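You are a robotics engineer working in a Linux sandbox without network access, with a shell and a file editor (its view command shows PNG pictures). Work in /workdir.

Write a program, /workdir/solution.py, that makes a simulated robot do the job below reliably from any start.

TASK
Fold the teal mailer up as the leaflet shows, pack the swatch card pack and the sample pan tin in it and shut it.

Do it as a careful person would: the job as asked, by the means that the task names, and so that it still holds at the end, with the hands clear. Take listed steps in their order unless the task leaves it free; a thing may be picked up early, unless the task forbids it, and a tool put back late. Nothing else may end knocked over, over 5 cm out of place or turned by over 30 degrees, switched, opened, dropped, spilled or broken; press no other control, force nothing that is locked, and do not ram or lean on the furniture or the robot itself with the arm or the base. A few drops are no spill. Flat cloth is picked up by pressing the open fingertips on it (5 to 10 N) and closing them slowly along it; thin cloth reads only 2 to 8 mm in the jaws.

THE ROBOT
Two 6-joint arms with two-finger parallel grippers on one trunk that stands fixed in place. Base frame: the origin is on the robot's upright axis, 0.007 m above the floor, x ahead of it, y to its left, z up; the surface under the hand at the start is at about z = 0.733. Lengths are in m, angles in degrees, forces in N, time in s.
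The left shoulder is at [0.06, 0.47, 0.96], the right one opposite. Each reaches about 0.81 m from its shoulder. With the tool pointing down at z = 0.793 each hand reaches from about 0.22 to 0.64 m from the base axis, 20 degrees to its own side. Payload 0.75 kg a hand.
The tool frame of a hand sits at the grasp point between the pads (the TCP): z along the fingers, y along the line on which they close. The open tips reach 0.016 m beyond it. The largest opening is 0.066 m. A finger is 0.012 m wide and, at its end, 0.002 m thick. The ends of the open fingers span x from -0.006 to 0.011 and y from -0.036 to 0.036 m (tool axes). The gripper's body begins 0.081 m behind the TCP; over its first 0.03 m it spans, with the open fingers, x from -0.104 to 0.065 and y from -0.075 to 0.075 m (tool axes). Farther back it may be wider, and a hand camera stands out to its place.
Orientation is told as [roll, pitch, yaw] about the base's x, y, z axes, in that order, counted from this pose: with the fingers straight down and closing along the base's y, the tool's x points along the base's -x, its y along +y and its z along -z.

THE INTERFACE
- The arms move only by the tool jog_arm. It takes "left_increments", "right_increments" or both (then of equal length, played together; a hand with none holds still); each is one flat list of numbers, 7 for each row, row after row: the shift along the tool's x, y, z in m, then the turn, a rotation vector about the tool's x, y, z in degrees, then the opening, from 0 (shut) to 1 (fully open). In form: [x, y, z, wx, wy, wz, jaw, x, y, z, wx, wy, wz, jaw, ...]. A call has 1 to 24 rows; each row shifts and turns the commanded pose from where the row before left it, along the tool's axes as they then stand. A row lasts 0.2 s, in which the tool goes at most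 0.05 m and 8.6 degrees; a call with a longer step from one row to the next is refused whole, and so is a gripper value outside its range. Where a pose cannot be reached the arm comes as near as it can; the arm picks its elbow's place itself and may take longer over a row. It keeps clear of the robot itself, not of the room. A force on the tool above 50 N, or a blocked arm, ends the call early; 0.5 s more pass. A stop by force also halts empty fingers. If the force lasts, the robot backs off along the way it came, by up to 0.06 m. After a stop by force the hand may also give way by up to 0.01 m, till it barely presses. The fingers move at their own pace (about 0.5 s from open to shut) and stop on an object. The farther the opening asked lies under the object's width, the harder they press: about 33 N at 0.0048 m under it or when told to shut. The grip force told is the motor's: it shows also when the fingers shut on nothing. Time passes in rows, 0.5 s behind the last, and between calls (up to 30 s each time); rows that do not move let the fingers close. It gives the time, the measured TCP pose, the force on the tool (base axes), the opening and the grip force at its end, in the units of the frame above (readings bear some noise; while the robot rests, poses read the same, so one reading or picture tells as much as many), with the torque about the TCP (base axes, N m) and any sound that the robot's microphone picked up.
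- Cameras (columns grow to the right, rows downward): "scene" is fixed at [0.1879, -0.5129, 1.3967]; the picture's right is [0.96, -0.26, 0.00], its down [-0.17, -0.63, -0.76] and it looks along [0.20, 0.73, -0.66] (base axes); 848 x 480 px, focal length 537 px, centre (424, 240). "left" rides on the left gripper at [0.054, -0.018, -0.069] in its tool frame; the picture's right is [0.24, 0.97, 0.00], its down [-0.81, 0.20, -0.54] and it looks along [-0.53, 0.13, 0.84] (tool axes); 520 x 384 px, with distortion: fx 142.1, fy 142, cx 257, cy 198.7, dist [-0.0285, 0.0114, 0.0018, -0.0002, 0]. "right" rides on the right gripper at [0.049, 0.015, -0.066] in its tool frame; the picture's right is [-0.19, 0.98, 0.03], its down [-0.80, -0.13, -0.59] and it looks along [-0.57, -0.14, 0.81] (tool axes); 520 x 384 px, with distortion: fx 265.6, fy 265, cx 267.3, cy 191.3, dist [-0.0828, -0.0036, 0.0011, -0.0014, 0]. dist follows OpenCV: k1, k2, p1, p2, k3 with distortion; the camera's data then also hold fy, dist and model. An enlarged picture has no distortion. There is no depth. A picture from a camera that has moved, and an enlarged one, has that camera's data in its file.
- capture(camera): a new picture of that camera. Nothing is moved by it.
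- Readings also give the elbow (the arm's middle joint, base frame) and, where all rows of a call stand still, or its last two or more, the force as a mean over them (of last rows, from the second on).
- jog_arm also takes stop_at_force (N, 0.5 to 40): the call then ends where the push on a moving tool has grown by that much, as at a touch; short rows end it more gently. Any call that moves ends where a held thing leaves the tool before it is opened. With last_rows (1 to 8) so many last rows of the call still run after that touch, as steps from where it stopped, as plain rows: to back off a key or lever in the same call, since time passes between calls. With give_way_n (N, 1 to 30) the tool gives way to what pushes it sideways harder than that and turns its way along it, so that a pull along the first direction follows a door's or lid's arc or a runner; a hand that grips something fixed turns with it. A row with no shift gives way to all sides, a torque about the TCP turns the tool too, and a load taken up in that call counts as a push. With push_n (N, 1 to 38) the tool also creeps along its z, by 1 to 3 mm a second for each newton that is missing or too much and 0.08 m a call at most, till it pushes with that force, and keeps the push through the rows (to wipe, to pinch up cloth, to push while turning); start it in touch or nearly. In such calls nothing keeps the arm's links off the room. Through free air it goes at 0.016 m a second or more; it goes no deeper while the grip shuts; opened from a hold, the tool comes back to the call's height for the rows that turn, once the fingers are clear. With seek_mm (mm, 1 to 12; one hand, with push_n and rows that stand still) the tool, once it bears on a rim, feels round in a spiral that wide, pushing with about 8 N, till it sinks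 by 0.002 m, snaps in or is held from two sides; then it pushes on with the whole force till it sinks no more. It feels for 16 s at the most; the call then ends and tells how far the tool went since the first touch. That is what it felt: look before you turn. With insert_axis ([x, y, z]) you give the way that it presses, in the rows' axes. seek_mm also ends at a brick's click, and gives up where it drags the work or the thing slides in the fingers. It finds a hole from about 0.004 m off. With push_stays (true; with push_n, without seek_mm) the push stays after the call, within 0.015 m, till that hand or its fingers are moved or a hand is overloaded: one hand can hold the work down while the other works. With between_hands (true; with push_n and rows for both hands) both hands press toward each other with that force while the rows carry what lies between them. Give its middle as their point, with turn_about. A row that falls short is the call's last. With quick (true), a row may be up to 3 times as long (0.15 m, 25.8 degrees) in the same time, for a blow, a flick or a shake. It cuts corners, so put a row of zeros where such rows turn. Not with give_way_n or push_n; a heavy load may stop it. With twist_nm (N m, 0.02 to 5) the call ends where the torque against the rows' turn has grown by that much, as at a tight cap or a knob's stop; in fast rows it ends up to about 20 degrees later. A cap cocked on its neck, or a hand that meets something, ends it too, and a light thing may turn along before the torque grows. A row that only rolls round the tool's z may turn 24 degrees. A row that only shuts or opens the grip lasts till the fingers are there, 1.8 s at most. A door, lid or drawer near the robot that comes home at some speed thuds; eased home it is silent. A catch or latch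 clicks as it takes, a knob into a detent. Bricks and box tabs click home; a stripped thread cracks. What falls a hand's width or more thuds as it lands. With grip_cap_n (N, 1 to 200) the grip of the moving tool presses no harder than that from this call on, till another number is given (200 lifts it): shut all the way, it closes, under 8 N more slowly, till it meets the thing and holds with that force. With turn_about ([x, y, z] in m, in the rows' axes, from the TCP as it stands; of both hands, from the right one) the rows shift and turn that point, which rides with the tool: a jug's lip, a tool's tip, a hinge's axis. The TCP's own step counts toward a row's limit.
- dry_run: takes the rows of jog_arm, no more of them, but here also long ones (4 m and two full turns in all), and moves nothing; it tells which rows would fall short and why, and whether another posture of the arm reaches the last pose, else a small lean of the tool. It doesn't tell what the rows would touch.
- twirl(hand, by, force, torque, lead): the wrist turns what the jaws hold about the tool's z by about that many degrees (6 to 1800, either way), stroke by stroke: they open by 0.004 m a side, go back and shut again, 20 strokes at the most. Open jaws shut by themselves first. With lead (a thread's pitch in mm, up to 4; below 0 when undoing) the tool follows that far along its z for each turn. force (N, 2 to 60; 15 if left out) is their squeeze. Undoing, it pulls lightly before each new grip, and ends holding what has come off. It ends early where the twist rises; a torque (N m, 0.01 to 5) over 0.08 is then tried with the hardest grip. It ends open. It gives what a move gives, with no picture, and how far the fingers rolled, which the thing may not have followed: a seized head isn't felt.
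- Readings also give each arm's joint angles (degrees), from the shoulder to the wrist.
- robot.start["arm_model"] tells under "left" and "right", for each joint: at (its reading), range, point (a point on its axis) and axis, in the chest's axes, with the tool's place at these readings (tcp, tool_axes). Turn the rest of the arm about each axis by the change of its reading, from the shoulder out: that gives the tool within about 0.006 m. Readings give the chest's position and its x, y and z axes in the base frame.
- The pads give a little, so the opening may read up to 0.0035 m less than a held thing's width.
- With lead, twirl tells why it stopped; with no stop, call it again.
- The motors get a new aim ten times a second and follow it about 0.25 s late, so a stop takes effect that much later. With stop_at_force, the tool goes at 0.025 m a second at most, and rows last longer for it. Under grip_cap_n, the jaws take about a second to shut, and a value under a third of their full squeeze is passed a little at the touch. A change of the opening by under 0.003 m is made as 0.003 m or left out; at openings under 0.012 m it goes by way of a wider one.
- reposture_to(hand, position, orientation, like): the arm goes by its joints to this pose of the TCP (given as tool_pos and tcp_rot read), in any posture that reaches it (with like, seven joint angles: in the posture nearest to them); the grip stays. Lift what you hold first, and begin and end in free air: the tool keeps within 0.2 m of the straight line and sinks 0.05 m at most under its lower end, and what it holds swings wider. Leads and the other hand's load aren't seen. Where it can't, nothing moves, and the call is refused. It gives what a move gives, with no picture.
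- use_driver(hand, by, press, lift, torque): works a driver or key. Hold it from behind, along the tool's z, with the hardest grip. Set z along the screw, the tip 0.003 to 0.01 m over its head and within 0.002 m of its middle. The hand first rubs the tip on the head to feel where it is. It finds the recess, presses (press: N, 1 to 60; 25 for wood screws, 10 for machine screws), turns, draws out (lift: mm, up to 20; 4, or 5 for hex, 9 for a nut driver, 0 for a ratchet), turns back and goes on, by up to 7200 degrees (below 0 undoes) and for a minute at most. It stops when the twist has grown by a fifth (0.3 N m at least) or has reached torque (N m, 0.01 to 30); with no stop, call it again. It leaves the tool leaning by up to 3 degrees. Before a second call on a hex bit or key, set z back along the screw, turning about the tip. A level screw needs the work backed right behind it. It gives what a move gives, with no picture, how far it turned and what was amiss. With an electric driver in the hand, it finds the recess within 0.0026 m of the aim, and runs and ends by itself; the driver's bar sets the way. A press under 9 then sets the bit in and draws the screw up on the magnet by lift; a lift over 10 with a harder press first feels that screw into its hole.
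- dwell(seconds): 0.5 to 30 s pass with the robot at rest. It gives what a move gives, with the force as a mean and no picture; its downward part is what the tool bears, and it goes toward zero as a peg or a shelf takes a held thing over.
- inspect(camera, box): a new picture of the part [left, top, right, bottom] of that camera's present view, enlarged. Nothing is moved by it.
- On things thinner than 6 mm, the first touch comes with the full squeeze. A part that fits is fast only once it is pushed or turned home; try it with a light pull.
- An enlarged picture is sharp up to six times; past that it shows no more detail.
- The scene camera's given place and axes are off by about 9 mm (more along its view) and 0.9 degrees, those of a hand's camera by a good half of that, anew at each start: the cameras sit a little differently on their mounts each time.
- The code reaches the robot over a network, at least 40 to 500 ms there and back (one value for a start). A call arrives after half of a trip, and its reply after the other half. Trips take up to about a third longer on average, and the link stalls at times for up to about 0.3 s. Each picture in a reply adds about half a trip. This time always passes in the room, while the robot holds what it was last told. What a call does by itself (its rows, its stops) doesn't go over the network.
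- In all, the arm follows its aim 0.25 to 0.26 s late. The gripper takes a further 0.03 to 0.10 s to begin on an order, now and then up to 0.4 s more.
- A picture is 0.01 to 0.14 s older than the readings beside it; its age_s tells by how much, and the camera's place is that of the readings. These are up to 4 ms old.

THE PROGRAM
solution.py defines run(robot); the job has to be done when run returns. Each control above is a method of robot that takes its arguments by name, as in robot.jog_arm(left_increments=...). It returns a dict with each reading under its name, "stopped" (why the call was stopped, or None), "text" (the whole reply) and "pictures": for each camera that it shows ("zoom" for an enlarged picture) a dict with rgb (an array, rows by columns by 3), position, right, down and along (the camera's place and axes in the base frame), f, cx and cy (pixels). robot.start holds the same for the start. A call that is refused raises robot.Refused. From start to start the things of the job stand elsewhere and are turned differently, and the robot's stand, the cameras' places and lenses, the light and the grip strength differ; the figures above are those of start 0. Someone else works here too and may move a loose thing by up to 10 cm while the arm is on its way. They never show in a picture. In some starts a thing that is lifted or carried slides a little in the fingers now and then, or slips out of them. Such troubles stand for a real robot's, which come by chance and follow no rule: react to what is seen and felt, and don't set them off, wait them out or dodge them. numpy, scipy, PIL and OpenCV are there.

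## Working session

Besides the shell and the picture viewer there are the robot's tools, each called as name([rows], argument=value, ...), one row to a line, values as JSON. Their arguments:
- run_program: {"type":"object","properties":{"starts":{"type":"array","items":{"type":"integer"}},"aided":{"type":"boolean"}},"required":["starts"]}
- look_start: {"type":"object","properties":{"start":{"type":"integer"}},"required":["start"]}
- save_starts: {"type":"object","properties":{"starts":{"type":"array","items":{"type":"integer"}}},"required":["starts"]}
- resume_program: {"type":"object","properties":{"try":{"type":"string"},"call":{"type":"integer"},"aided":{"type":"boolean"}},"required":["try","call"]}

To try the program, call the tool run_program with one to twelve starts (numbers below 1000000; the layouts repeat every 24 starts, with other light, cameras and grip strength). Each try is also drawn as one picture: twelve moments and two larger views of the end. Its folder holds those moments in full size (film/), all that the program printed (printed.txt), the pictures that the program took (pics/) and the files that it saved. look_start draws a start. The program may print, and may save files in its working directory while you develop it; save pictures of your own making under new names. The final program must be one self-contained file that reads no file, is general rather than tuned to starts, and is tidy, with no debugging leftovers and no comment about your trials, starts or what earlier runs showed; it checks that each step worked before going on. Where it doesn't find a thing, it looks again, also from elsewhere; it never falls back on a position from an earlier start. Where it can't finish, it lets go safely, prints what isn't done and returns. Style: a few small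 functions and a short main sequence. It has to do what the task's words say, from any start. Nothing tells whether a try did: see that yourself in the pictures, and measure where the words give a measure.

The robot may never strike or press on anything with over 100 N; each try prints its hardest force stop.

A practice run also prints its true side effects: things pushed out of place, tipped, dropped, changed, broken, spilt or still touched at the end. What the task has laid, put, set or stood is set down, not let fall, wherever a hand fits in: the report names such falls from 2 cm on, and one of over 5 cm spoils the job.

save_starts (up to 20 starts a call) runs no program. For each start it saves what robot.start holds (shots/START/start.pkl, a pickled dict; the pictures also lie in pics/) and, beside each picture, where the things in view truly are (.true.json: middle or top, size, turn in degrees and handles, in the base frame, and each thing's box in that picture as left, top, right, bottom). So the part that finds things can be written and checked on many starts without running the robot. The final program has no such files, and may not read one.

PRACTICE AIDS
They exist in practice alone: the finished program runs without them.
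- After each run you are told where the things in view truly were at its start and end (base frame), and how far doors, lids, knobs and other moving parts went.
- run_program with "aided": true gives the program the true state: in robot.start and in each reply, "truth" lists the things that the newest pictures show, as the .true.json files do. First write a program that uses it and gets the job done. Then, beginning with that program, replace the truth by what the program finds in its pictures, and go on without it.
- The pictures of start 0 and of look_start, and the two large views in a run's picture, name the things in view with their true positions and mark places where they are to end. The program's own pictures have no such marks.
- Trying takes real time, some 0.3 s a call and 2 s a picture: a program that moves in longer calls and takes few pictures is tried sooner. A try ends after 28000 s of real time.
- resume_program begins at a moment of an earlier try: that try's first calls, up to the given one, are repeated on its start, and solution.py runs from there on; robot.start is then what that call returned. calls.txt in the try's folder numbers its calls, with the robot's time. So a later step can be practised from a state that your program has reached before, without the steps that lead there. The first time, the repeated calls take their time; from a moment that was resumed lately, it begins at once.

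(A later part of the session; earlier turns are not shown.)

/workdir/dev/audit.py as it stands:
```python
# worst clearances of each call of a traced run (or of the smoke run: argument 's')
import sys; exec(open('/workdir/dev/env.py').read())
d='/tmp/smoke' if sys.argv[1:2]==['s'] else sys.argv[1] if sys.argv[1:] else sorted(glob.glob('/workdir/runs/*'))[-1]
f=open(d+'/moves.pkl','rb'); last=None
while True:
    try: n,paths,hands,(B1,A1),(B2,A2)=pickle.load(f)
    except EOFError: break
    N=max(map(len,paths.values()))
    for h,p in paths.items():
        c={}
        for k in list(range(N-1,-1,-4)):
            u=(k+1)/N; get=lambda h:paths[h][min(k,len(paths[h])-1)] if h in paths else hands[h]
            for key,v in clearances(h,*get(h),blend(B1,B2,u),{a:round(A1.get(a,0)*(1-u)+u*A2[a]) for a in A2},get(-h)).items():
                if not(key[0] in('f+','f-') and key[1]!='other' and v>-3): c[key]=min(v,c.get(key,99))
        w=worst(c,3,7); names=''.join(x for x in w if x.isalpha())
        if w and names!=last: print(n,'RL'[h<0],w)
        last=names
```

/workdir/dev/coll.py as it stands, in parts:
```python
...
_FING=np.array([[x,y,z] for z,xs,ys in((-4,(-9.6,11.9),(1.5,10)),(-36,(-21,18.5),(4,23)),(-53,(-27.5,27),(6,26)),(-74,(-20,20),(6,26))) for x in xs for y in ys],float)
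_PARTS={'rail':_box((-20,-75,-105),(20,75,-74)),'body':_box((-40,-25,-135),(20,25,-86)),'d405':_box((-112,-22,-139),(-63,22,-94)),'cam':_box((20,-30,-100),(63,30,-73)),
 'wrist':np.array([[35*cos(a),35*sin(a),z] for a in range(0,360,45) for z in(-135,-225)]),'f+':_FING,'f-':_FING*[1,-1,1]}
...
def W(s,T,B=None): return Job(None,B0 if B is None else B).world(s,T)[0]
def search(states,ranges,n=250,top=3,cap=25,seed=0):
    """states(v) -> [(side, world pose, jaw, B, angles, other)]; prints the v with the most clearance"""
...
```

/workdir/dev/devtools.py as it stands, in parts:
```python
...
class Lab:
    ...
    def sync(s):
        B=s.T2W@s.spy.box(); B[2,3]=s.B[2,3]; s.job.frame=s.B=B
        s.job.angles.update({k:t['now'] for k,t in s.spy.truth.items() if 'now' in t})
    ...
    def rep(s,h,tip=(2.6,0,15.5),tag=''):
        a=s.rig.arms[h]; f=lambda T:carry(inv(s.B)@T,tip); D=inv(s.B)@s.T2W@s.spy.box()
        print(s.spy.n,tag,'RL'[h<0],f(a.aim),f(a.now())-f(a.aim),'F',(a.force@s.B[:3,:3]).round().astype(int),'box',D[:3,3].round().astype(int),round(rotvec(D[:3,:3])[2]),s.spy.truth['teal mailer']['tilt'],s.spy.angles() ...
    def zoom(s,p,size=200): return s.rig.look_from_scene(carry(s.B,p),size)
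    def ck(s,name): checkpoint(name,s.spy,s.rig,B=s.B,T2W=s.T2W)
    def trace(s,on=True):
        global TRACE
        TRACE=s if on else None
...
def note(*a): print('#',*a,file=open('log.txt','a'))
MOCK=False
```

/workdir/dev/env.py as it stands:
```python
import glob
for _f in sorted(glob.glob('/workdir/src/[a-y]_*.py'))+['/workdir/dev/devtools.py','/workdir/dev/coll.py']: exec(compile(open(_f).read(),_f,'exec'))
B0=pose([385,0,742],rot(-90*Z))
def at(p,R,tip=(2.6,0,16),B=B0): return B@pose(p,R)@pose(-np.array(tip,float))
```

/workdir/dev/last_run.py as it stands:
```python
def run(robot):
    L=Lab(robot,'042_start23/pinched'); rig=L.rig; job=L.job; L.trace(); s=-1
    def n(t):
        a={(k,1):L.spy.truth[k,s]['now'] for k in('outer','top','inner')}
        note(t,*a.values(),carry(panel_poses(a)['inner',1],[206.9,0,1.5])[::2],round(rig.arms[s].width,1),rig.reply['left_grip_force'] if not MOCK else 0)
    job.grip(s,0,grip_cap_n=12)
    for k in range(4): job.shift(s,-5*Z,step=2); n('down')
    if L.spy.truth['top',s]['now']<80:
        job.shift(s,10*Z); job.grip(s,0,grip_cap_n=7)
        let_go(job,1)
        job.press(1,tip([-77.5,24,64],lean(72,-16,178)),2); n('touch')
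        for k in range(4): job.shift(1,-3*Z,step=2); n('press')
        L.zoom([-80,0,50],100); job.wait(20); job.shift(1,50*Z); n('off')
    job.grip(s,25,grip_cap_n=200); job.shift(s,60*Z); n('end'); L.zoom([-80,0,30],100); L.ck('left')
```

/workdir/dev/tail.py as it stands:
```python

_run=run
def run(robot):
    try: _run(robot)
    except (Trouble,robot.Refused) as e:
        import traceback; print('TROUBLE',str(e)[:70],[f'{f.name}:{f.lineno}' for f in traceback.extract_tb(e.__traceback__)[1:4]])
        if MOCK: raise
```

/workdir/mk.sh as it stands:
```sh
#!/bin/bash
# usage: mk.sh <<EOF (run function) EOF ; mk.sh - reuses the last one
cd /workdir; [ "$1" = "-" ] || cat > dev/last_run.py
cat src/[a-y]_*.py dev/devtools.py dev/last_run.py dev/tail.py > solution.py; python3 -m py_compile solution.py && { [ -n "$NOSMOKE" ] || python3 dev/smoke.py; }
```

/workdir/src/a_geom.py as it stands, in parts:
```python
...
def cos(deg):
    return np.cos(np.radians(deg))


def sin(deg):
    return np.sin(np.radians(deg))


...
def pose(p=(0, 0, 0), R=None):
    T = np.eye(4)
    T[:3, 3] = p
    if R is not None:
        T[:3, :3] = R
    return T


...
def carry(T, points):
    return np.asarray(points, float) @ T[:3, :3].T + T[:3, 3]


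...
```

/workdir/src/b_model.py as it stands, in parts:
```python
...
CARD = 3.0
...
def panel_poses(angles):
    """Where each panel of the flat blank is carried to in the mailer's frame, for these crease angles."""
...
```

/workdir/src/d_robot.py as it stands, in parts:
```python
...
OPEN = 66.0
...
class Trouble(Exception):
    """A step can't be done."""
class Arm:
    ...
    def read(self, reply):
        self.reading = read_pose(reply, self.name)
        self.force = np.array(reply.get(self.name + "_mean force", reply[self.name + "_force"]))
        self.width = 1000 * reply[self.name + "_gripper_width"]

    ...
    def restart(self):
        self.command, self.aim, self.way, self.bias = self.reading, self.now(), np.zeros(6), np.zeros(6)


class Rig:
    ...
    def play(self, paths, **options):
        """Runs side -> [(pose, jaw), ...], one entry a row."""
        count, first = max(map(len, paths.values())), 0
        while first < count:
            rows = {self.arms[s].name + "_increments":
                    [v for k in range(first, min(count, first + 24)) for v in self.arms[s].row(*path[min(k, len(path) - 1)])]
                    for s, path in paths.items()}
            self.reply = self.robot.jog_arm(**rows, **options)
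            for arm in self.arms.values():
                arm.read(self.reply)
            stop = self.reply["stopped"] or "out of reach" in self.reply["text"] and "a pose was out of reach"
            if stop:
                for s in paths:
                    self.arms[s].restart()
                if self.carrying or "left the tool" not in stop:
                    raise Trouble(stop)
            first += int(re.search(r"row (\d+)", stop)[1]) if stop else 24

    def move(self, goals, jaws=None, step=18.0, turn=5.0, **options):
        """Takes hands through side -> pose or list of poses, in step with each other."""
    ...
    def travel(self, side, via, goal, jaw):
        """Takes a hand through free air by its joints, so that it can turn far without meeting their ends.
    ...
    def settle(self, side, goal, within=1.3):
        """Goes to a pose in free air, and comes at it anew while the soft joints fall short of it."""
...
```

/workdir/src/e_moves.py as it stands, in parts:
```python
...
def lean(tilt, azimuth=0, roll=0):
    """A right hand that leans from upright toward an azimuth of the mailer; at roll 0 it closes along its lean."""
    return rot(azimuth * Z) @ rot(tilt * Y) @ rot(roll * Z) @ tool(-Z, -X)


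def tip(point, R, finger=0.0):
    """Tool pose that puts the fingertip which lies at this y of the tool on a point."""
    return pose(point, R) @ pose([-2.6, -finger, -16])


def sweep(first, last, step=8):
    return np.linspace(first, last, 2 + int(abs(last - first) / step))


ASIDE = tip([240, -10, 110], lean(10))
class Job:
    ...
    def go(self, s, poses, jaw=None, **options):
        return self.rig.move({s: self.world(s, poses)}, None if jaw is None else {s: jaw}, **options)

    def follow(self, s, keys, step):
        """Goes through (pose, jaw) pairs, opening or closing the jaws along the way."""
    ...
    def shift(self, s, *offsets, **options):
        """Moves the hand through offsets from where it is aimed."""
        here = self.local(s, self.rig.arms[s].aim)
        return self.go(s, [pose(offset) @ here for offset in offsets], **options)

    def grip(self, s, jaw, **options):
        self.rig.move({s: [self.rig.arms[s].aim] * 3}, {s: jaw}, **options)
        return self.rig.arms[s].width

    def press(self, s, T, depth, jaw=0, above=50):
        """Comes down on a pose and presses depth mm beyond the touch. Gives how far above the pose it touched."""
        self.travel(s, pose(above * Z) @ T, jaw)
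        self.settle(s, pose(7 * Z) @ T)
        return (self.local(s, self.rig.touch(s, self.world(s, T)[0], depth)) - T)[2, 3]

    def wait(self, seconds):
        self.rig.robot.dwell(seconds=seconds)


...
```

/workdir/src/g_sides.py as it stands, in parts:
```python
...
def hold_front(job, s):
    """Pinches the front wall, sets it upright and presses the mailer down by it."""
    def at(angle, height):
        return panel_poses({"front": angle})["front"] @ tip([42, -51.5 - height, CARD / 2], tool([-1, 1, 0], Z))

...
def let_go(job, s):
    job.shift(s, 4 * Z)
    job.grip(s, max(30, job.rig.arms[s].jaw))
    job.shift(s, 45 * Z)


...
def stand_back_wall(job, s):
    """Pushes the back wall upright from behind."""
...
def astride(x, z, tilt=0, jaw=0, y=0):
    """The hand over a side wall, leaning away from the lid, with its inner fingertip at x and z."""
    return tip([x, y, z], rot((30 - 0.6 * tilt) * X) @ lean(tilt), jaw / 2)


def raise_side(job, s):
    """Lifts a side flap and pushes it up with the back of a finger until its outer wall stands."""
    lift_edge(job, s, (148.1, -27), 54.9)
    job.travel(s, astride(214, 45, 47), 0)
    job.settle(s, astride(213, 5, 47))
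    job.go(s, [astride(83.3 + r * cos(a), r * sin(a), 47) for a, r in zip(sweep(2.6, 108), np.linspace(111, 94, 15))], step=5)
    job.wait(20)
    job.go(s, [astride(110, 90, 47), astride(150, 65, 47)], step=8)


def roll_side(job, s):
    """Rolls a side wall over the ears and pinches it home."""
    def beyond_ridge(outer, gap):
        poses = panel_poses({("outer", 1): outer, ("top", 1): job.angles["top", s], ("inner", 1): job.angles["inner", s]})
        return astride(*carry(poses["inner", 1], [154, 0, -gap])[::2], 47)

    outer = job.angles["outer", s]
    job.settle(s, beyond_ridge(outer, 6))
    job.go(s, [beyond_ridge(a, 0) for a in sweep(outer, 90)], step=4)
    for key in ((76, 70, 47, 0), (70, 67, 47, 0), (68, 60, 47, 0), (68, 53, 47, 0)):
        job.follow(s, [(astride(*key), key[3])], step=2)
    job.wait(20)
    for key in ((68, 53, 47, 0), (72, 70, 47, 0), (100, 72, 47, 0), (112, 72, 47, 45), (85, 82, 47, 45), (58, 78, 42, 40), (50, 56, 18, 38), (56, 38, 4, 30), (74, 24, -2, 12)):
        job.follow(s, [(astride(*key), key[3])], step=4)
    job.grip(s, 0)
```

```bash
cd /workdir; ./lg
```

```text
267 L(-80 0 24) e(0 0 0) F(-1 -1 -1) w9 box(0 0 1 y0 t0) Lbe=90 Lfe=90 Linn=109 Lout=90 Ltop=71 Rbe=83 Rfe=75 back=83 front=88
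268 L(-80 0 19) e(0 2 5) F(-7 -6 8) w9 box(1 1 0 y0 t0) 
# down 89.9 70.8 109.3 [77.   2.9] 8.6 14.1
269 L(-80 0 14) e(1 2 10) F(-13 -11 17) w9 box(1 1 1 y0 t0) 
# down 90.3 70.4 109.7 [77.   2.9] 8.6 14.3
270 L(-80 0 9) e(1 2 15) F(-16 -15 23) w9 box(1 1 1 y0 t0) 
# down 90.4 70.4 109.7 [77.   2.9] 8.6 14.5
271 L(-80 0 4) e(2 3 20) F(-19 -22 29) w9 box(2 2 1 y0 t0) 
# down 90.4 70.8 109.3 [77.   2.9] 8.8 12.6
272 L(-80 0 14) e(1 3 10) F(1 1 -1) w9 box(2 2 0 y0 t0) 
273 L(-80 0 14) e(1 3 10) F(3 1 0) w9 box(2 2 0 y0 t0) 
274 R(43 -58 41) e(-1 6 3) F(-5 6 -10) w2 box(3 2 1 y0 t0) Linn=108 Ltop=72
275 R(43 -58 41) e(-5 7 13) F(-5 5 -6) w30 box(4 2 1 y0 t1) 
276 R(43 -58 86) e(-1 4 9) F(0 -1 -4) w30 box(3 2 1 y0 t0) 
279 R(-78 24 114) e(1 7 13) F(8 -5 3) w0 box(3 2 1 y0 t0) 
280 R(-77 24 71) e(0 6 14) F(6 -5 5) w0 box(3 2 1 y0 t0) 
281 R(-77 24 71) e(0 0 -1) F(6 -6 4) w0 box(3 2 1 y0 t0) 
282 R(-77 24 64) e(-1 -1 0) F(7 -4 4) w0 box(3 2 1 y0 t0) 
283 R(-77 24 62) e(-1 0 2) F(7 -4 6) w0 box(3 2 1 y0 t0) 
284 R(-77 24 60) e(-2 0 4) F(8 -5 7) w0 box(3 3 1 y0 t0) 
285 R(-77 24 58) e(-2 1 6) F(8 -5 8) w0 box(3 3 1 y1 t0) 
286 R(-77 24 62) e(-1 0 2) F(-8 7 -6) w0 box(4 2 1 y0 t0) 
# touch 89.9 72.4 107.7 [76.9  2.8] 8.8 7.6
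287 R(-77 24 59) e(-2 1 5) F(7 -4 8) w0 box(3 3 1 y1 t0) 
# press 89.9 72.5 107.7 [77.   2.8] 8.8 7.2
288 R(-77 24 56) e(-2 1 8) F(9 -5 9) w0 box(3 3 2 y1 t1) 
# press 89.9 72.8 107.3 [76.9  2.7] 8.8 7.4
289 R(-77 24 53) e(-3 2 11) F(11 -6 10) w0 box(3 4 3 y1 t1) Linn=106 Ltop=74
# press 89.8 74.1 106.1 [77.   2.6] 8.8 7.0
290 R(-77 24 50) e(-4 2 14) F(11 -6 13) w0 box(3 4 3 y1 t2) 
# press 89.8 74.7 105.5 [76.9  2.5] 8.8 6.9
293 R(-77 24 100) e(-1 1 4) F(-7 4 -6) w0 box(3 4 2 y1 t1) 
# off 89.8 74.7 105.5 [76.9  2.5] 8.8 7.6
294 L(-80 0 14) e(2 3 10) F(-1 -1 0) w25 box(3 4 0 y1 t0) Linn=104
295 L(-80 0 74) e(1 1 2) F(-1 -1 -6) w25 box(3 4 0 y1 t0) 
# end 89.7 74.6 104.4 [75.7  2.6] 24.7 0.0
297 R(-77 24 100) e(0 4 7) F(-6 6 -5) w0 L(-80 0 74) e(1 0 2) F(-3 -2 -6) w25 box(3 4 0 y1 t0) 
```

```bash
cd /workdir; python3 - <<'E'
s=open('src/d_robot.py').read()
old=s[s.index("            if stop:\n"):s.index("            first += int(")]
new='''            if stop:
                paths = {s: paths.get(s, [(arm.aim, arm.jaw)]) for s, arm in self.arms.items()}
                for arm in self.arms.values():
                    arm.restart()
                if self.carrying or "left the tool" not in stop:
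                    raise Trouble(stop)
'''
s=s.replace(old,new)
open('src/d_robot.py','w').write(s)
E
./mk.sh <<'E'
def run(robot):
    L=Lab(robot,'045_start23/left'); rig=L.rig; job=L.job; L.trace(); s=-1
    def n(t):
        a={(k,1):L.spy.truth[k,s]['now'] for k in('outer','top','inner')}
        note(t,*a.values(),carry(panel_poses(a)['inner',1],[206.9,0,1.5])[::2])
    job.shift(1,250*X)
    job.press(s,astride(76.5,63),2,above=15); n('touch')
    for k in range(5): job.shift(s,-4*Z,step=2); n('press')
    L.zoom([-80,0,50],100); job.shift(s,30*Z); n('off'); job.shift(s,-30*Z,step=2); job.wait(30); job.shift(s,30*Z); n('off')
    job.wait(30); n('end'); L.zoom([-80,0,30],100); L.ck('left')
E
```

```text
smoke ok 15 []
```

resume_program(try="045_start23", call=297, aided=true)

```text
start 23: the program ran to its end; ended at 1082 s after 26 calls; force stops 0; side effects: none; picture: runs/046_start23/film.png
truly, at the start (base frame, m): teal mailer middle [0.37, 0.098, 0.749], turned -97.0 degrees; swatch card pack middle [0.332, -0.267, 0.756], turned 110.0 degrees; teal mailer inside top [0.374, 0.097, 0.751], turned -97.0 degrees; sample pan tin middle [0.589, 0.262, 0.758], turned -125.0 degrees; teal mailer right inner wall middle [0.349, -0.077, 0.749], turned to -0.0 degrees (shut 90.0, open 0.0); teal mailer right wall top middle [0.353, -0.046, 0.749], turned to -0.0 degrees (shut 90.0, open 0.0); teal mailer right outer wall middle [0.357, -0.014, 0.749], turned to -0.0 degrees (shut 90.0, open 0.0); teal mailer right front ear middle [0.279, 0.005, 0.749], turned to -0.0 degrees (shut 90.0, open 0.0); teal mailer right back ear middle [0.436, -0.013, 0.749], turned to 0.0 degrees (shut 90.0, open 0.0); teal mailer right lid wing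 middle [0.518, -0.013, 0.749], turned to 0.0 degrees (shut 90.0, open 0.0); teal mailer left front ear middle [0.303, 0.209, 0.749], turned to -0.0 degrees (shut 90.0, open 0.0); teal mailer front wall middle [0.29, 0.107, 0.749], turned to -0.0 degrees (shut 90.0, open 0.0); teal mailer back wall middle [0.45, 0.088, 0.749], turned to -0.0 degrees (shut 90.0, open 0.0); teal mailer left outer wall middle [0.383, 0.21, 0.749], turned to -0.0 degrees (shut 90.0, open 0.0); teal mailer left wall top middle [0.387, 0.242, 0.749], turned to -0.0 degrees (shut 90.0, open 0.0); teal mailer left inner wall middle [0.391, 0.273, 0.749], turned to -0.0 degrees (shut 90.0, open 0.0)
truly, at the end (base frame, m): teal mailer middle [0.4, 0.023, 0.749], turned -96.0 degrees; swatch card pack middle [0.332, -0.267, 0.756], turned 110.0 degrees; teal mailer inside top [0.404, 0.022, 0.751], turned -96.0 degrees; sample pan tin middle [0.589, 0.262, 0.758], turned -125.0 degrees; teal mailer left wall top middle [0.408, 0.103, 0.807], turned to 93.1 degrees (shut 90.0, open 0.0); teal mailer left inner wall middle [0.408, 0.099, 0.779], turned to 86.2 degrees (shut 90.0, open 0.0); teal mailer left outer wall middle [0.408, 0.106, 0.779], turned to 89.5 degrees (shut 90.0, open 0.0); teal mailer left front ear middle [0.378, 0.105, 0.778], turned to 89.4 degrees (shut 90.0, open 0.0); teal mailer left back ear middle [0.438, 0.1, 0.778], turned to 89.4 degrees (shut 90.0, open 0.0); teal mailer left lid wing middle [0.464, 0.11, 0.858], turned to 0.0 degrees (shut 90.0, open 0.0); teal mailer lid middle [0.455, 0.018, 0.857], turned to -0.5 degrees (shut 90.0, open 0.0); teal mailer front wall middle [0.348, 0.028, 0.778], turned to 88.5 degrees (shut 90.0, open 0.0); teal mailer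 right lid wing middle [0.446, -0.075, 0.858], turned to 0.0 degrees (shut 90.0, open 0.0); teal mailer back wall middle [0.452, 0.018, 0.779], turned to 88.5 degrees (shut 90.0, open 0.0); teal mailer right inner wall middle [0.383, -0.153, 0.75], turned to 0.1 degrees (shut 90.0, open 0.0); teal mailer right wall top middle [0.386, -0.121, 0.75], turned to 0.2 degrees (shut 90.0, open 0.0)
truly, parts that move: teal mailer right inner wall turns from 90 (shut) to 0 (open) degrees: -0 at the start, -0 to 0.2 on the way, 0.1 at the end; teal mailer right wall top turns from 90 (shut) to 0 (open) degrees: -0 at the start, -0 to 0.4 on the way, 0.2 at the end; teal mailer right outer wall turns from 90 (shut) to 0 (open) degrees: -0 at the start, -0 to 0.9 on the way, 0.2 at the end; teal mailer right front ear turns from 90 (shut) to 0 (open) degrees: -0 at the start, -0 to -0 on the way, -0 at the end; teal mailer right back ear turns from 90 (shut) to 0 (open) degrees: 0 at the start, 0 to 82.9 on the way, 82.8 at the end; teal mailer right lid wing turns from 90 (shut) to 0 (open) degrees: 0 at the start, 0 to 0 on the way, 0 at the end; teal mailer left front ear turns from 90 (shut) to 0 (open) degrees: -0 at the start, -0 to 90.1 on the way, 89.4 at the end; teal mailer front wall turns from 90 (shut) to 0 (open) degrees: -0 at the start, -0 to 88.5 on the way, 88.5 at the end
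  !! 305 heard: click
CHECKPOINT left call 323 t 1081.4
```

```bash
cd /workdir; ./lg
```

```text
298 R(170 21 100) e(-1 2 5) F(-3 6 -6) w0 box(0 0 0 y0 t0) Lbe=89 Lfe=89 Linn=104 Lout=90 Ltop=75 Rbe=83 Rfe=75 back=83 front=88
299 L(-76 0 78) e(2 0 2) F(-9 -5 1) w0 box(0 0 0 y0 t0) 
300 L(-76 0 70) e(1 0 1) F(2 1 3) w0 box(0 0 0 y0 t0) 
301 L(-76 0 70) e(0 0 2) F(-1 0 2) w0 box(0 0 0 y0 t0) 
302 L(-76 0 70) e(0 1 1) F(2 0 3) w0 box(0 0 0 y0 t0) 
303 L(-76 0 70) e(1 0 1) F(2 2 3) w0 box(0 0 0 y0 t0) 
304 L(-76 0 70) e(-1 0 -2) F(-1 0 2) w0 box(0 0 0 y0 t0) 
305 L(-76 0 63) e(0 0 3) F(-4 -4 9) w0 box(0 0 0 y0 t0) Linn=99 Ltop=81
306 L(-76 0 61) e(0 0 4) F(-3 -3 11) w0 box(0 0 0 y0 t0) Linn=95 Ltop=84 back=87
307 L(-76 0 59) e(1 0 5) F(-2 -4 12) w0 box(0 0 0 y0 t0) Linn=88 Ltop=91
308 L(-76 0 57) e(2 0 5) F(0 -2 10) w0 box(0 0 1 y0 t0) Linn=86 Ltop=94
309 L(-76 0 55) e(2 0 7) F(-2 -4 12) w0 box(0 0 1 y0 t0) back=88
310 L(-76 0 60) e(0 -1 1) F(1 0 -4) w0 box(-2 -1 0 y0 t0) Ltop=93
# touch 89.5 93.2 86.1 [75.8  0.4]
311 L(-76 0 56) e(2 0 1) F(3 1 3) w0 box(-2 -1 0 y0 t0) 
# press 89.5 93.2 86.1 [75.8  0.4]
312 L(-76 0 52) e(2 0 4) F(4 3 6) w0 box(-2 -1 1 y0 t0) 
# press 89.5 93.2 86.1 [75.8  0.4]
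313 L(-76 0 48) e(3 0 4) F(2 0 6) w0 box(-2 -1 3 y0 t1) 
# press 89.5 93.1 86.1 [75.7  0.4]
314 L(-76 0 44) e(3 -1 2) F(3 1 4) w0 box(-2 -1 9 y0 t6) 
# press 89.5 93.1 86.1 [75.7  0.4]
315 L(-76 0 40) e(2 -2 1) F(2 0 3) w0 box(-3 -1 14 y0 t9) 
# press 89.5 93.1 86.2 [75.8  0.4]
317 L(-76 0 70) e(2 0 1) F(-1 -2 -5) w0 box(-8 -4 0 y-3 t0) 
# off 89.5 93.1 86.2 [75.8  0.4]
318 L(-76 0 40) e(2 0 3) F(3 1 4) w0 box(-8 -4 2 y-3 t1) 
320 L(-76 0 70) e(1 -1 1) F(-2 -1 -5) w0 box(-10 -5 0 y-4 t0) 
# off 89.5 93.1 86.2 [75.8  0.4]
# end 89.5 93.1 86.2 [75.8  0.4]
323 R(170 21 100) e(0 1 6) F(-3 5 -6) w0 L(-76 0 70) e(1 -1 2) F(-2 -1 -5) w0 box(-10 -5 0 y-4 t0) 
```

```bash
cd /workdir
./mk.sh <<'E'
def run(robot):
    L=Lab(robot,'042_start23/pinched'); rig=L.rig; job=L.job; L.trace(); s=-1
    a=rig.arms[1].aim; rig.arms[1].restart(); rig.move({1:a})
    def n(t):
        a={(k,1):L.spy.truth[k,s]['now'] for k in('outer','top','inner')}
        note(t,*a.values(),carry(panel_poses(a)['inner',1],[206.9,0,1.5])[::2],round(rig.arms[s].width,1),rig.reply['left_grip_force'] if not MOCK else 0)
    job.grip(s,0,grip_cap_n=6)
    for t,z in ((0,16),(0,10),(8,10),(16,10),(24,10)):
        job.go(s,astride(75.5,z,-t,max(9,9.5*cos(t)+38*sin(t)-3)),step=2,turn=2); n(t)
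    job.go(s,astride(75.5,20,-24,22),step=2); n('ease')
    job.grip(s,36,grip_cap_n=200); job.go(s,astride(68,20,-24,36)@pose(-60*Z)); n('end'); L.zoom([-80,0,30],100); L.ck('left')
E
python3 dev/audit.py s
```

```text
smoke ok 11 []
267 R f+/Rfe=-7 f+/front=-5
268 L f+/Lout=-3
270 L f-/front=-4 f+/Lout=-3
271 L f-/front=-9 f+/Lout=-9 f+/Ltop=-8
272 L f+/Lfe=-12 f+/front=-11 f+/Ltop=-11
273 L f+/front=-12 f-/front=-11 f+/Ltop=-11
275 L f-/front=-10 rail/front=-8 cam/front=6
276 L rail/other=6
278 R f+/Rfe=-7 f+/front=-5
278 L rail/other=6
```

```bash
cd /workdir; sed -i 's/rot((30 - 0.6 \* tilt) \* X)/rot((30 - 0.6 * max(tilt, 0)) * X)/' src/g_sides.py; ./mk.sh -; python3 dev/audit.py s
```

```text
smoke ok 11 []
267 R f+/Rfe=-7 f+/front=-5
268 L f+/Lout=-3
270 L f-/front=-4 f+/Lout=-3
271 L f+/Lout=-8 f+/Ltop=-8 f+/Lfe=-5
272 L f+/Lfe=-11 f+/Ltop=-10 f+/Lout=-10
273 L f+/Ltop=-11 f+/Lfe=-11 f+/Linn=-10
274 L f+/Linn=-10 f+/Ltop=-10 f+/Lfe=-8
276 L rail/other=6
278 R f+/Rfe=-7 f+/front=-5 cam/other=4
278 L rail/other=6
```

resume_program(try="042_start23", call=266, aided=true)

```text
start 23: the program ran to its end; ended at 933 s after 12 calls; force stops 0; side effects: post box front is still touched; post box right front ear is still touched; picture: runs/047_start23/film.png
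truly, at the start (base frame, m): teal mailer middle [0.37, 0.098, 0.749], turned -97.0 degrees; swatch card pack middle [0.332, -0.267, 0.756], turned 110.0 degrees; teal mailer inside top [0.374, 0.097, 0.751], turned -97.0 degrees; sample pan tin middle [0.589, 0.262, 0.758], turned -125.0 degrees; teal mailer right inner wall middle [0.349, -0.077, 0.749], turned to -0.0 degrees (shut 90.0, open 0.0); teal mailer right wall top middle [0.353, -0.046, 0.749], turned to -0.0 degrees (shut 90.0, open 0.0); teal mailer right outer wall middle [0.357, -0.014, 0.749], turned to -0.0 degrees (shut 90.0, open 0.0); teal mailer right front ear middle [0.279, 0.005, 0.749], turned to -0.0 degrees (shut 90.0, open 0.0); teal mailer right back ear middle [0.436, -0.013, 0.749], turned to 0.0 degrees (shut 90.0, open 0.0); teal mailer right lid wing middle [0.518, -0.013, 0.749], turned to 0.0 degrees (shut 90.0, open 0.0); teal mailer left front ear middle [0.303, 0.209, 0.749], turned to -0.0 degrees (shut 90.0, open 0.0); teal mailer front wall middle [0.29, 0.107, 0.749], turned to -0.0 degrees (shut 90.0, open 0.0); teal mailer back wall middle [0.45, 0.088, 0.749], turned to -0.0 degrees (shut 90.0, open 0.0); teal mailer left outer wall middle [0.383, 0.21, 0.749], turned to -0.0 degrees (shut 90.0, open 0.0); teal mailer left wall top middle [0.387, 0.242, 0.749], turned to -0.0 degrees (shut 90.0, open 0.0); teal mailer left inner wall middle [0.391, 0.273, 0.749], turned to -0.0 degrees (shut 90.0, open 0.0)
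truly, at the end (base frame, m): teal mailer middle [0.399, 0.017, 0.75], turned -91.0 degrees; swatch card pack middle [0.332, -0.267, 0.756], turned 110.0 degrees; teal mailer inside top [0.403, 0.017, 0.752], turned -91.0 degrees; sample pan tin middle [0.589, 0.262, 0.758], turned -125.0 degrees; teal mailer right front ear middle [0.366, -0.069, 0.778], turned to 72.5 degrees (shut 90.0, open 0.0); teal mailer left wall top middle [0.401, 0.097, 0.809], turned to 81.3 degrees (shut 90.0, open 0.0); teal mailer front wall middle [0.347, 0.018, 0.778], turned to 88.1 degrees (shut 90.0, open 0.0); teal mailer left front ear middle [0.371, 0.097, 0.778], turned to 89.4 degrees (shut 90.0, open 0.0); teal mailer left inner wall middle [0.401, 0.093, 0.781], turned to 97.9 degrees (shut 90.0, open 0.0); teal mailer left outer wall middle [0.401, 0.1, 0.779], turned to 89.6 degrees (shut 90.0, open 0.0); teal mailer left back ear middle [0.431, 0.096, 0.779], turned to 89.4 degrees (shut 90.0, open 0.0); teal mailer right back ear middle [0.427, -0.067, 0.779], turned to 82.9 degrees (shut 90.0, open 0.0); teal mailer right outer wall middle [0.396, -0.096, 0.751], turned to 0.9 degrees (shut 90.0, open 0.0); teal mailer left lid wing middle [0.456, 0.108, 0.859], turned to 0.0 degrees (shut 90.0, open 0.0); teal mailer lid middle [0.453, 0.015, 0.859], turned to -0.6 degrees (shut 90.0, open 0.0); teal mailer back wall middle [0.451, 0.015, 0.78], turned to 88.3 degrees (shut 90.0, open 0.0)
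truly, parts that move: teal mailer right inner wall turns from 90 (shut) to 0 (open) degrees: -0 at the start, -0 to -0 on the way, -0 at the end; teal mailer right wall top turns from 90 (shut) to 0 (open) degrees: -0 at the start, -0 to 0.4 on the way, 0.4 at the end; teal mailer right outer wall turns from 90 (shut) to 0 (open) degrees: -0 at the start, -0 to 0.9 on the way, 0.9 at the end; teal mailer right front ear turns from 90 (shut) to 0 (open) degrees: -0 at the start, -0 to 72.5 on the way, 72.5 at the end; teal mailer right back ear turns from 90 (shut) to 0 (open) degrees: 0 at the start, 0 to 82.9 on the way, 82.9 at the end; teal mailer right lid wing turns from 90 (shut) to 0 (open) degrees: 0 at the start, 0 to 0 on the way, 0 at the end; teal mailer left front ear turns from 90 (shut) to 0 (open) degrees: -0 at the start, -0 to 90 on the way, 89.4 at the end; teal mailer front wall turns from 90 (shut) to 0 (open) degrees: -0 at the start, -0 to 88.1 on the way, 88.1 at the end
  !! 270 heard: click
CHECKPOINT left call 278 t 932.8
```

```bash
cd /workdir; ./lg
```

```text
267 R(43 -58 37) e(-3 5 6) F(-6 6 9) w3 box(0 0 1 y0 t0) Lbe=90 Lfe=90 Linn=109 Lout=90 Ltop=71 Rbe=83 Rfe=75 back=83 front=88
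268 L(-80 0 24) e(0 0 0) F(-1 -2 0) w9 box(0 0 1 y0 t0) 
269 L(-80 0 16) e(1 2 8) F(-3 -6 12) w9 box(1 1 0 y0 t0) Linn=108
# 0 90.4 72.1 108.0 [76.9  2.7] 9.1 6.5
270 L(-80 0 10) e(1 3 13) F(-8 -9 19) w9 box(1 1 0 y0 t0) Linn=101 Ltop=80
# 0 90.4 79.5 100.8 [76.9  1.9] 9.4 7.0
271 L(-81 0 11) e(2 3 11) F(-13 -9 12) w11 box(1 1 0 y0 t0) back=86
# 8 90.4 79.6 100.7 [76.9  1.9] 10.7 7.2
272 L(-83 -1 12) e(0 5 9) F(-16 -8 10) w18 box(1 1 0 y0 t0) 
# 16 90.4 80.2 100.1 [76.9  1.8] 18.5 8.5
273 L(-85 -2 14) e(-2 6 6) F(-17 -7 7) w27 box(1 1 0 y0 t0) Linn=99 Ltop=82
# 24 90.4 81.5 98.9 [77.   1.7] 26.8 8.8
274 L(-86 -2 24) e(-3 1 -4) F(6 5 -10) w26 box(0 -1 1 y1 t0) 
# ease 90.4 81.8 98.6 [77.   1.6] 26.5 5.7
275 L(-86 -2 24) e(-1 0 1) F(3 3 -5) w37 box(-1 -2 1 y1 t0) back=88
276 L(-60 -31 74) e(2 0 3) F(-3 0 -4) w37 box(-1 -2 1 y2 t1) 
# end 89.6 81.3 97.9 [75.8  1.8] 36.7 0.1
278 R(43 -58 37) e(-2 4 6) F(-2 3 7) w2 L(-60 -31 74) e(2 0 3) F(-2 -1 -4) w37 box(-1 -2 1 y2 t1) 
```

```bash
cd /workdir; python3 - <<'E'
s=open('src/g_sides.py').read()
s=s[:s.index("def roll_side")]+'''def crease_top(job, s):
    """Stands a raised outer wall up and folds the strip along its top over."""
    job.go(s, [astride(83.3 + 70.6 * cos(a), CARD / 2 + 70.6 * sin(a), 47) for a in sweep(40, 92)], step=4)
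    job.go(s, [astride(x, z, 47) for x, z in ((76, 70), (70, 67), (68, 60), (68, 53))], step=2)
    job.wait(20)
    job.go(s, [astride(x, z, 47) for x, z in ((72, 70), (100, 72), (145, 50))], step=5)


def roll_inner(job, s):
    """Holds the outer wall up with one finger, rolls the inner wall down with the other and draws its tab into the slot."""
    def rolled(angle):
        x, z = 77.5 - 46 * cos(angle) - 1.5 * sin(angle), 63 + angle / 30 - 46 * sin(angle) + 1.5 * cos(angle)
        tilt = np.interp(angle, [-55, -20, 0, 50], [58, 35, 25, 0])
        jaw = min((86 - x) / cos(tilt), OPEN)
        return astride(x, z, tilt, jaw), jaw

    first = rolled(-55)[0]
    job.follow(s, [(pose(offset) @ first, OPEN) for offset in ([62, 0, 0], [40, 0, -4], [20, 0, -1], [0, 0, 0])], step=5)
    job.follow(s, [rolled(angle) for angle in sweep(-55, 80)], step=3)
    job.go(s, rolled(90)[0], 0, step=2)
    job.grip(s, 0)
    job.grip(s, 0, grip_cap_n=6)
    for _ in range(5):
        job.shift(s, -4 * Z, step=2)
        if "click" in job.rig.reply["text"]:
            break
    job.shift(s, -2 * Z)
    job.go(s, rolled(90)[0], step=4)
    job.grip(s, 30, grip_cap_n=200)
    job.shift(s, 60 * Z)


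def press_top(job, s):
    """Presses a rolled wall's tab right home."""
    job.go(s, astride(77, 78), 0)
    job.settle(s, astride(77, 68))
    job.go(s, [astride(77, 50), astride(77, 50), astride(77, 80)], step=3)


'''
s=s.replace('''    job.go(s, [astride(110, 90, 47), astride(150, 65, 47)], step=8)''','''    job.go(s, [astride(110, 90, 47), astride(150, 65, 47), astride(145, 42, 47)], step=8)''').replace("tip([42, -51.5 - height","tip([34, -51.5 - height")
open('src/g_sides.py','w').write(s)
E
./mk.sh <<'E'
def run(robot):
    L=Lab(robot,'034_start23/ears'); rig=L.rig; job=L.job; L.trace()
    stand_back_wall(job,-1); L.sync()
    for s in (-1,1):
        for f in (raise_side,crease_top,roll_inner,press_top):
            note(f.__name__); f(job,s)
        L.zoom([0,0,30],250); L.sync()
        if s<0:
            job.travel(s,ASIDE,0); let_go(job,1); job.travel(1,ASIDE,0); L.sync(); hold_front(job,-1); L.sync(); L.ck('left')
    let_go(job,-1); job.travel(1,ASIDE,0); job.travel(-1,ASIDE,0); L.zoom([0,0,30],250); L.sync(); L.rep(1); L.ck('box')
E
python3 dev/audit.py s | grep -E "other|joint|table|platform"
```

```text
smoke ok 105 []
194 L joint/q1=4
195 L rail/Lwin=-1 joint/q1=2
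197 L joint/q1=3
```

resume_program(try="034_start23", call=191, aided=true)

```text
start 23: the program ran to its end; ended at 1026 s after 124 calls; force stops 0; side effects: post box front is still touched; post box right inner is still touched; post box left roll is still touched; picture: runs/048_start23/film.png
truly, at the start (base frame, m): teal mailer middle [0.37, 0.098, 0.749], turned -97.0 degrees; swatch card pack middle [0.332, -0.267, 0.756], turned 110.0 degrees; teal mailer inside top [0.374, 0.097, 0.751], turned -97.0 degrees; sample pan tin middle [0.589, 0.262, 0.758], turned -125.0 degrees; teal mailer right inner wall middle [0.349, -0.077, 0.749], turned to -0.0 degrees (shut 90.0, open 0.0); teal mailer right wall top middle [0.353, -0.046, 0.749], turned to -0.0 degrees (shut 90.0, open 0.0); teal mailer right outer wall middle [0.357, -0.014, 0.749], turned to -0.0 degrees (shut 90.0, open 0.0); teal mailer right front ear middle [0.279, 0.005, 0.749], turned to -0.0 degrees (shut 90.0, open 0.0); teal mailer right back ear middle [0.436, -0.013, 0.749], turned to 0.0 degrees (shut 90.0, open 0.0); teal mailer right lid wing middle [0.518, -0.013, 0.749], turned to 0.0 degrees (shut 90.0, open 0.0); teal mailer left front ear middle [0.303, 0.209, 0.749], turned to -0.0 degrees (shut 90.0, open 0.0); teal mailer front wall middle [0.29, 0.107, 0.749], turned to -0.0 degrees (shut 90.0, open 0.0); teal mailer back wall middle [0.45, 0.088, 0.749], turned to -0.0 degrees (shut 90.0, open 0.0); teal mailer left outer wall middle [0.383, 0.21, 0.749], turned to -0.0 degrees (shut 90.0, open 0.0); teal mailer left wall top middle [0.387, 0.242, 0.749], turned to -0.0 degrees (shut 90.0, open 0.0); teal mailer left inner wall middle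 [0.391, 0.273, 0.749], turned to -0.0 degrees (shut 90.0, open 0.0)
truly, at the end (base frame, m): teal mailer middle [0.409, 0.019, 0.752], turned -89.0 degrees; swatch card pack middle [0.332, -0.267, 0.756], turned 110.0 degrees; teal mailer inside top [0.413, 0.019, 0.754], turned -89.0 degrees; sample pan tin middle [0.589, 0.262, 0.758], turned -125.0 degrees; teal mailer right inner wall middle [0.413, -0.15, 0.783], turned to 15.5 degrees (shut 90.0, open 0.0); teal mailer left front ear middle [0.378, 0.099, 0.778], turned to 89.4 degrees (shut 90.0, open 0.0); teal mailer front wall middle [0.357, 0.019, 0.781], turned to 88.7 degrees (shut 90.0, open 0.0); teal mailer right wall top middle [0.412, -0.125, 0.763], turned to 18.6 degrees (shut 90.0, open 0.0); teal mailer left wall top middle [0.408, 0.101, 0.807], turned to 95.3 degrees (shut 90.0, open 0.0); teal mailer left inner wall middle [0.408, 0.096, 0.779], turned to 83.9 degrees (shut 90.0, open 0.0); teal mailer left outer wall middle [0.408, 0.103, 0.779], turned to 89.5 degrees (shut 90.0, open 0.0); teal mailer right outer wall middle [0.412, -0.093, 0.758], turned to 4.7 degrees (shut 90.0, open 0.0); teal mailer right front ear middle [0.381, -0.067, 0.783], turned to 74.7 degrees (shut 90.0, open 0.0); teal mailer left back ear middle [0.438, 0.1, 0.778], turned to 89.4 degrees (shut 90.0, open 0.0); teal mailer right back ear middle [0.441, -0.062, 0.783], turned to 82.8 degrees (shut 90.0, open 0.0); teal mailer back wall middle [0.462, 0.021, 0.781], turned to 88.7 degrees (shut 90.0, open 0.0)
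truly, parts that move: teal mailer right inner wall turns from 90 (shut) to 0 (open) degrees: -0 at the start, -0 to 18.9 on the way, 15.5 at the end; teal mailer right wall top turns from 90 (shut) to 0 (open) degrees: -0 at the start, -0 to 21.8 on the way, 18.6 at the end; teal mailer right outer wall turns from 90 (shut) to 0 (open) degrees: -0 at the start, -1.5 to 6.8 on the way, 4.7 at the end; teal mailer right front ear turns from 90 (shut) to 0 (open) degrees: -0 at the start, -0 to 81.1 on the way, 74.7 at the end; teal mailer right back ear turns from 90 (shut) to 0 (open) degrees: 0 at the start, 0 to 82.9 on the way, 82.8 at the end; teal mailer right lid wing turns from 90 (shut) to 0 (open) degrees: 0 at the start, 0 to 0 on the way, 0 at the end; teal mailer left front ear turns from 90 (shut) to 0 (open) degrees: -0 at the start, -0 to 110.3 on the way, 89.4 at the end; teal mailer front wall turns from 90 (shut) to 0 (open) degrees: -0 at the start, -0 to 89.1 on the way, 88.7 at the end
  !! 228 stopped in row 24 (left hand): the held thing left the tool; the commanded pose is now the measured one
  !! 229 stopped in row 5 (left hand): the held thing left the tool; the commanded pose is now the measured one
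  !! 235 heard: click
CHECKPOINT left call 261 t 924.8
TROUBLE a flap won't come up off the table ['run:876', 'raise_side:733', 'lift_edge:622']
```

```bash
cd /workdir; ./lg | grep -E "=|#"
```

```text
194 L(-122 121 74) e(-1 -1 -4) F(-4 -15 3) w0 box(0 0 1 y0 t1) Lbe=84 Lfe=90 Rbe=83 Rfe=81 back=70 front=88
196 L(-64 90 39) e(-1 -1 -4) F(-5 -14 5) w0 box(0 0 1 y0 t1) back=86
# raise_side
210 L(-149 -27 43) e(-8 5 3) F(-12 -3 1) w66 box(2 1 1 y-1 t0) Linn=29 Ltop=14
212 L(-173 -27 50) e(1 1 2) F(5 7 -3) w66 box(2 1 1 y-1 t0) Linn=16 Ltop=0 Rfe=80
218 L(-54 0 89) e(-2 1 -3) F(-9 -8 2) w0 box(2 1 1 y-1 t0) Lbe=90 Linn=34 Lout=90 Ltop=18 back=84
220 L(-145 0 42) e(-1 -2 -2) F(-3 -6 3) w0 box(2 1 1 y-1 t0) Lbe=84 Linn=18 Lout=51 Ltop=8
# crease_top
221 L(-81 0 72) e(-1 0 -4) F(-4 -6 2) w0 box(2 1 1 y-1 t0) Lbe=90 Lout=90
222 L(-68 0 53) e(-3 10 9) F(-14 -6 16) w0 box(2 2 0 y-2 t0) Lbe=98 Lfe=110 Ltop=88
224 L(-145 0 50) e(0 -1 -2) F(1 3 2) w0 box(2 1 1 y-1 t0) Lbe=84 Lfe=90 Lout=44 Ltop=52 Rfe=78
# roll_inner
226 L(-69 -2 73) e(-2 0 -4) F(-6 -6 4) w66 box(2 1 1 y-1 t0) Lbe=88 Lout=82 back=83
229 L(-74 2 26) e(0 0 0) F(1 1 0) w19 box(2 2 1 y-2 t0) Lbe=89 Linn=89 Lout=89 Ltop=78
230 L(-81 0 20) e(4 4 6) F(3 1 9) w8 box(3 3 0 y-2 t0) Linn=110 Lout=90 Ltop=70
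235 L(-81 0 8) e(4 4 17) F(-8 -9 20) w9 box(3 3 1 y-2 t0) Linn=101 Ltop=80 back=84
236 L(-81 0 6) e(4 4 18) F(-11 -13 23) w10 box(3 3 1 y-2 t0) back=87
237 L(-81 0 20) e(2 2 3) F(6 5 -6) w9 box(2 1 1 y-1 t0) Rfe=75 back=88
238 L(-81 0 20) e(2 2 3) F(0 0 0) w30 box(2 1 1 y-1 t0) Linn=99
# press_top
244 L(-77 0 80) e(1 0 1) F(-1 0 -4) w0 box(3 2 1 y-1 t0) Linn=85 Ltop=94
259 L(-34 -53 41) e(0 5 2) F(-4 -4 8) w2 box(-3 5 3 y2 t2) front=89
# raise_side
271 R(162 -27 12) e(5 3 -3) F(6 -1 -6) w66 box(0 2 3 y1 t2) Linn=84 Ltop=95
272 R(149 -27 43) e(4 4 0) F(5 -2 -4) w66 box(-1 2 3 y1 t2) Rinn=19 Rout=-2 Rtop=22
273 R(175 -27 60) e(-2 0 2) F(-6 6 -4) w66 box(0 2 3 y1 t2) Rinn=5 Rtop=6
282 R(149 -27 43) e(3 2 -1) F(5 -2 -5) w66 box(-1 2 3 y1 t2) Rinn=14 Rout=6 Rtop=17
283 R(176 -27 60) e(-1 1 2) F(-5 6 -4) w66 box(-1 3 3 y1 t2) Rinn=5 Rout=-1 Rtop=6
295 R(149 -27 43) e(2 2 0) F(4 -2 -4) w66 box(-1 3 3 y1 t2) Rinn=14 Rout=6 Rtop=18
296 R(174 -27 60) e(-2 1 1) F(-5 7 -4) w66 box(-1 3 3 y1 t2) Rinn=5 Rout=-1 Rtop=6
304 R(162 -27 13) e(1 2 -1) F(4 1 -5) w66 box(-1 3 3 y1 t2) Rtop=8
305 R(149 -27 43) e(3 2 0) F(4 -2 -5) w66 box(-1 3 3 y1 t2) Rinn=13 Rout=7 Rtop=16
306 R(175 -27 60) e(-3 2 1) F(-6 7 -5) w66 box(-1 3 3 y1 t2) Rinn=5 Rout=-1 Rtop=6
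315 R(149 -27 43) e(1 1 -1) F(6 -3 -4) w66 box(-1 3 3 y1 t2) Rinn=16 Rout=5 Rtop=18
```

```bash
cd /workdir; cat > /tmp/t.py <<'E'
exec(open('/workdir/dev/env.py').read())
def rolled(angle):
    x, z = 77.5 - 46 * cos(angle) - 1.5 * sin(angle), 63 + angle / 30 - 46 * sin(angle) + 1.5 * cos(angle)
    tilt = np.interp(angle, [-55, -20, 0, 50], [58, 35, 25, 0])
    jaw = min((86 - x) / cos(tilt), OPEN)
    return astride(x, z, tilt, jaw), jaw
s=-1
A={'front':88,'back':88}
for h in (1,-1): A.update({('front ear',h):90,('back ear',h):90,('outer',h):90,('top',h):90,('inner',h):90})
A['top',1]=60; A['inner',1]=25
def st(v):
    Q=W(s,tip([v[3],v[4],3],lean(*v[:3])))
    o=[(s,Q,0,B0,A,(W(1,T),j)) for T,j in (rolled(-20),rolled(45),(pose(60*Z)@rolled(90)[0],30))]
    return o+[(s,pose(70*Z)@Q,0,B0,A,None)]
search(st,[(10,50),(-70,20),(-200,200),(0,30),(-10,20)],n=300,top=5)
E
time python3 /tmp/t.py
```

```text
[23. -7.  1. 15.  9.] 5 body/lid=5 d405/Lwin=5 | body/lid=5 d405/Lwin=5 | body/lid=5 d405/Lwin=5 | body/tuck=7 d405/tuck=8
[ 31. -58. -69.  19.  19.] 3 f-/Ltop=1 f-/Linn=1 | rail/other=3 f-/Ltop=1 | f-/Ltop=1 f-/Linn=1 | rail/tuck=11 cam/tuck=15
[ 35. -48. -78.   3.  20.] 1 rail/front=1 body/front=1 | rail/other=1 rail/front=1 | rail/front=1 body/front=1 | rail/tuck=6 rail/lid=7
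[ 18. -21.   0.   4.  20.] -0 rail/lid=-0 body/lid=-0 | rail/lid=-0 cam/other=-0 | rail/lid=-0 body/lid=-0 | body/tuck=0 rail/tuck=2
[ 29. -39. -74.   8.  11.] -0 rail/lid=-0 joint/q5=-0 | cam/other=-0 rail/lid=-0 | rail/lid=-0 joint/q5=-0 | rail/tuck=1 joint/q5=2
real	0m4.559s
user	0m4.604s
sys	0m0.068s
```

```bash
cd /workdir; sed -i "s/'d405':_box((-112,-22,-139),(-63,22,-94))/'d405':_box((-112,-22,-139),(-40,22,-94))/" dev/coll.py; sed -i 's/search(st.*/search(st,[(10,50),(-100,10),(-200,200),(0,45),(-15,30)],n=600,top=6)/' /tmp/t.py; time python3 /tmp/t.py
```

```text
[ 17. -80. -21.  42.   4.] 2 rail/lid=2 f-/Ltop=1 | cam/other=2 rail/lid=2 | rail/lid=2 f-/Ltop=1 | rail/tuck=3 joint/q5=6
[ 33. -59. -73.  18.  24.] 1 rail/front=1 f-/Ltop=0 | rail/other=1 rail/front=1 | rail/front=1 f-/Ltop=0 | cam/tuck=13 rail/tuck=15
[ 29. -68. -63.  24.  29.] 2 rail/front=2 f-/Ltop=0 | rail/other=2 rail/front=2 | rail/front=2 f-/Ltop=0 | rail/tuck=9 cam/tuck=9
[ 20. -30. 186.  22.   2.] 2 cam/lid=2 f-/Ltop=1 | rail/other=2 cam/lid=2 | cam/lid=2 f-/Ltop=1 | cam/tuck=3 cam/lid=6
[  20.  -41. -155.   28.   11.] -1 f-/Ltop=-0 f-/Linn=-0 | f-/Ltop=-0 f-/Linn=-0 | f-/Ltop=-0 f-/Linn=-0 | cam/tuck=2 cam/lid=6
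[ 35. -20. -71.   4.  -3.] -1 rail/Lwin=-1 rail/front=-1 | rail/Lwin=-1 rail/front=-1 | rail/Lwin=-1 rail/front=-1 | rail/Lwin=1 rail/lid=1
real	0m5.976s
user	0m6.101s
sys	0m0.024s
```

```bash
cd /workdir; ./lg | awk '$1>=244 && $1<=271'; python3 dev/audit.py | awk '$1>=244 && $1<=265'
```

```text
244 L(-77 0 80) e(1 0 1) F(-1 0 -4) w0 box(3 2 1 y-1 t0) Linn=85 Ltop=94
246 L(-240 -10 110) e(1 -1 3) F(2 4 -2) w0 box(-1 0 1 y0 t0) 
247 R(38 -54 48) e(2 0 -3) F(0 2 -6) w2 box(1 -1 2 y0 t0) 
248 R(38 -54 48) e(1 1 0) F(-1 2 -5) w30 box(0 0 0 y0 t0) 
249 R(38 -54 93) e(-1 4 3) F(0 0 -4) w30 box(0 0 0 y0 t0) 
251 R(240 -10 110) e(-1 4 5) F(-1 2 -4) w0 box(0 0 0 y0 t0) 
253 L(-34 -54 86) e(1 1 3) F(1 2 2) w36 box(0 0 0 y0 t0) 
254 L(-34 -53 41) e(1 0 3) F(-5 -5 4) w36 box(0 0 0 y0 t0) 
255 L(-34 -53 41) e(2 -1 3) F(-5 -7 7) w36 box(0 0 0 y0 t0) 
256 L(-34 -53 41) e(2 1 2) F(-5 -8 7) w36 box(0 0 0 y0 t0) 
257 L(-34 -53 41) e(2 2 2) F(-4 -8 7) w36 box(0 0 0 y0 t0) 
258 L(-34 -53 41) e(1 1 2) F(-3 -9 10) w36 box(0 0 1 y0 t1) 
259 L(-34 -53 41) e(0 5 2) F(-4 -4 8) w2 box(-3 5 3 y2 t2) front=89
260 L(-34 -53 37) e(0 5 6) F(-7 -6 14) w2 box(-3 5 4 y2 t2) 
261 R(243 -23 110) e(-1 4 5) F(-1 2 -4) w0 L(-33 -57 37) e(0 5 6) F(-6 -6 13) w2 box(0 1 4 y0 t2) 
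262 R(174 -27 60) e(-1 2 4) F(5 -6 2) w66 box(0 1 4 y1 t2) 
263 R(174 -27 17) e(-1 0 3) F(-1 2 3) w66 box(0 1 4 y1 t2) 
264 R(174 -27 17) e(1 0 -1) F(0 1 3) w66 box(0 1 4 y1 t2) 
265 R(174 -27 17) e(-1 0 0) F(0 1 4) w66 box(0 1 4 y1 t2) 
266 R(174 -27 10) e(-1 0 1) F(-1 2 3) w66 box(1 1 4 y1 t2) 
267 R(174 -27 8) e(-2 0 1) F(0 1 9) w66 box(0 1 4 y1 t2) 
268 R(174 -27 6) e(-2 0 3) F(2 0 14) w66 box(0 1 4 y1 t2) 
269 R(174 -27 7) e(-1 0 2) F(-3 5 -2) w66 box(0 1 4 y1 t2) 
270 R(162 -27 7) e(7 2 1) F(19 -14 14) w66 box(0 1 4 y1 t2) 
271 R(162 -27 12) e(5 3 -3) F(6 -1 -6) w66 box(0 2 3 y1 t2) Linn=84 Ltop=95
254 L f-/Linn=-3 f-/Ltop=-3
259 L f-/Linn=-6 f-/Ltop=-6 f-/front=-4
260 L f-/Ltop=-8 f-/Linn=-8 f-/Lout=-8
261 L f-/Ltop=-9 f-/Linn=-9 f-/Lout=-8
```

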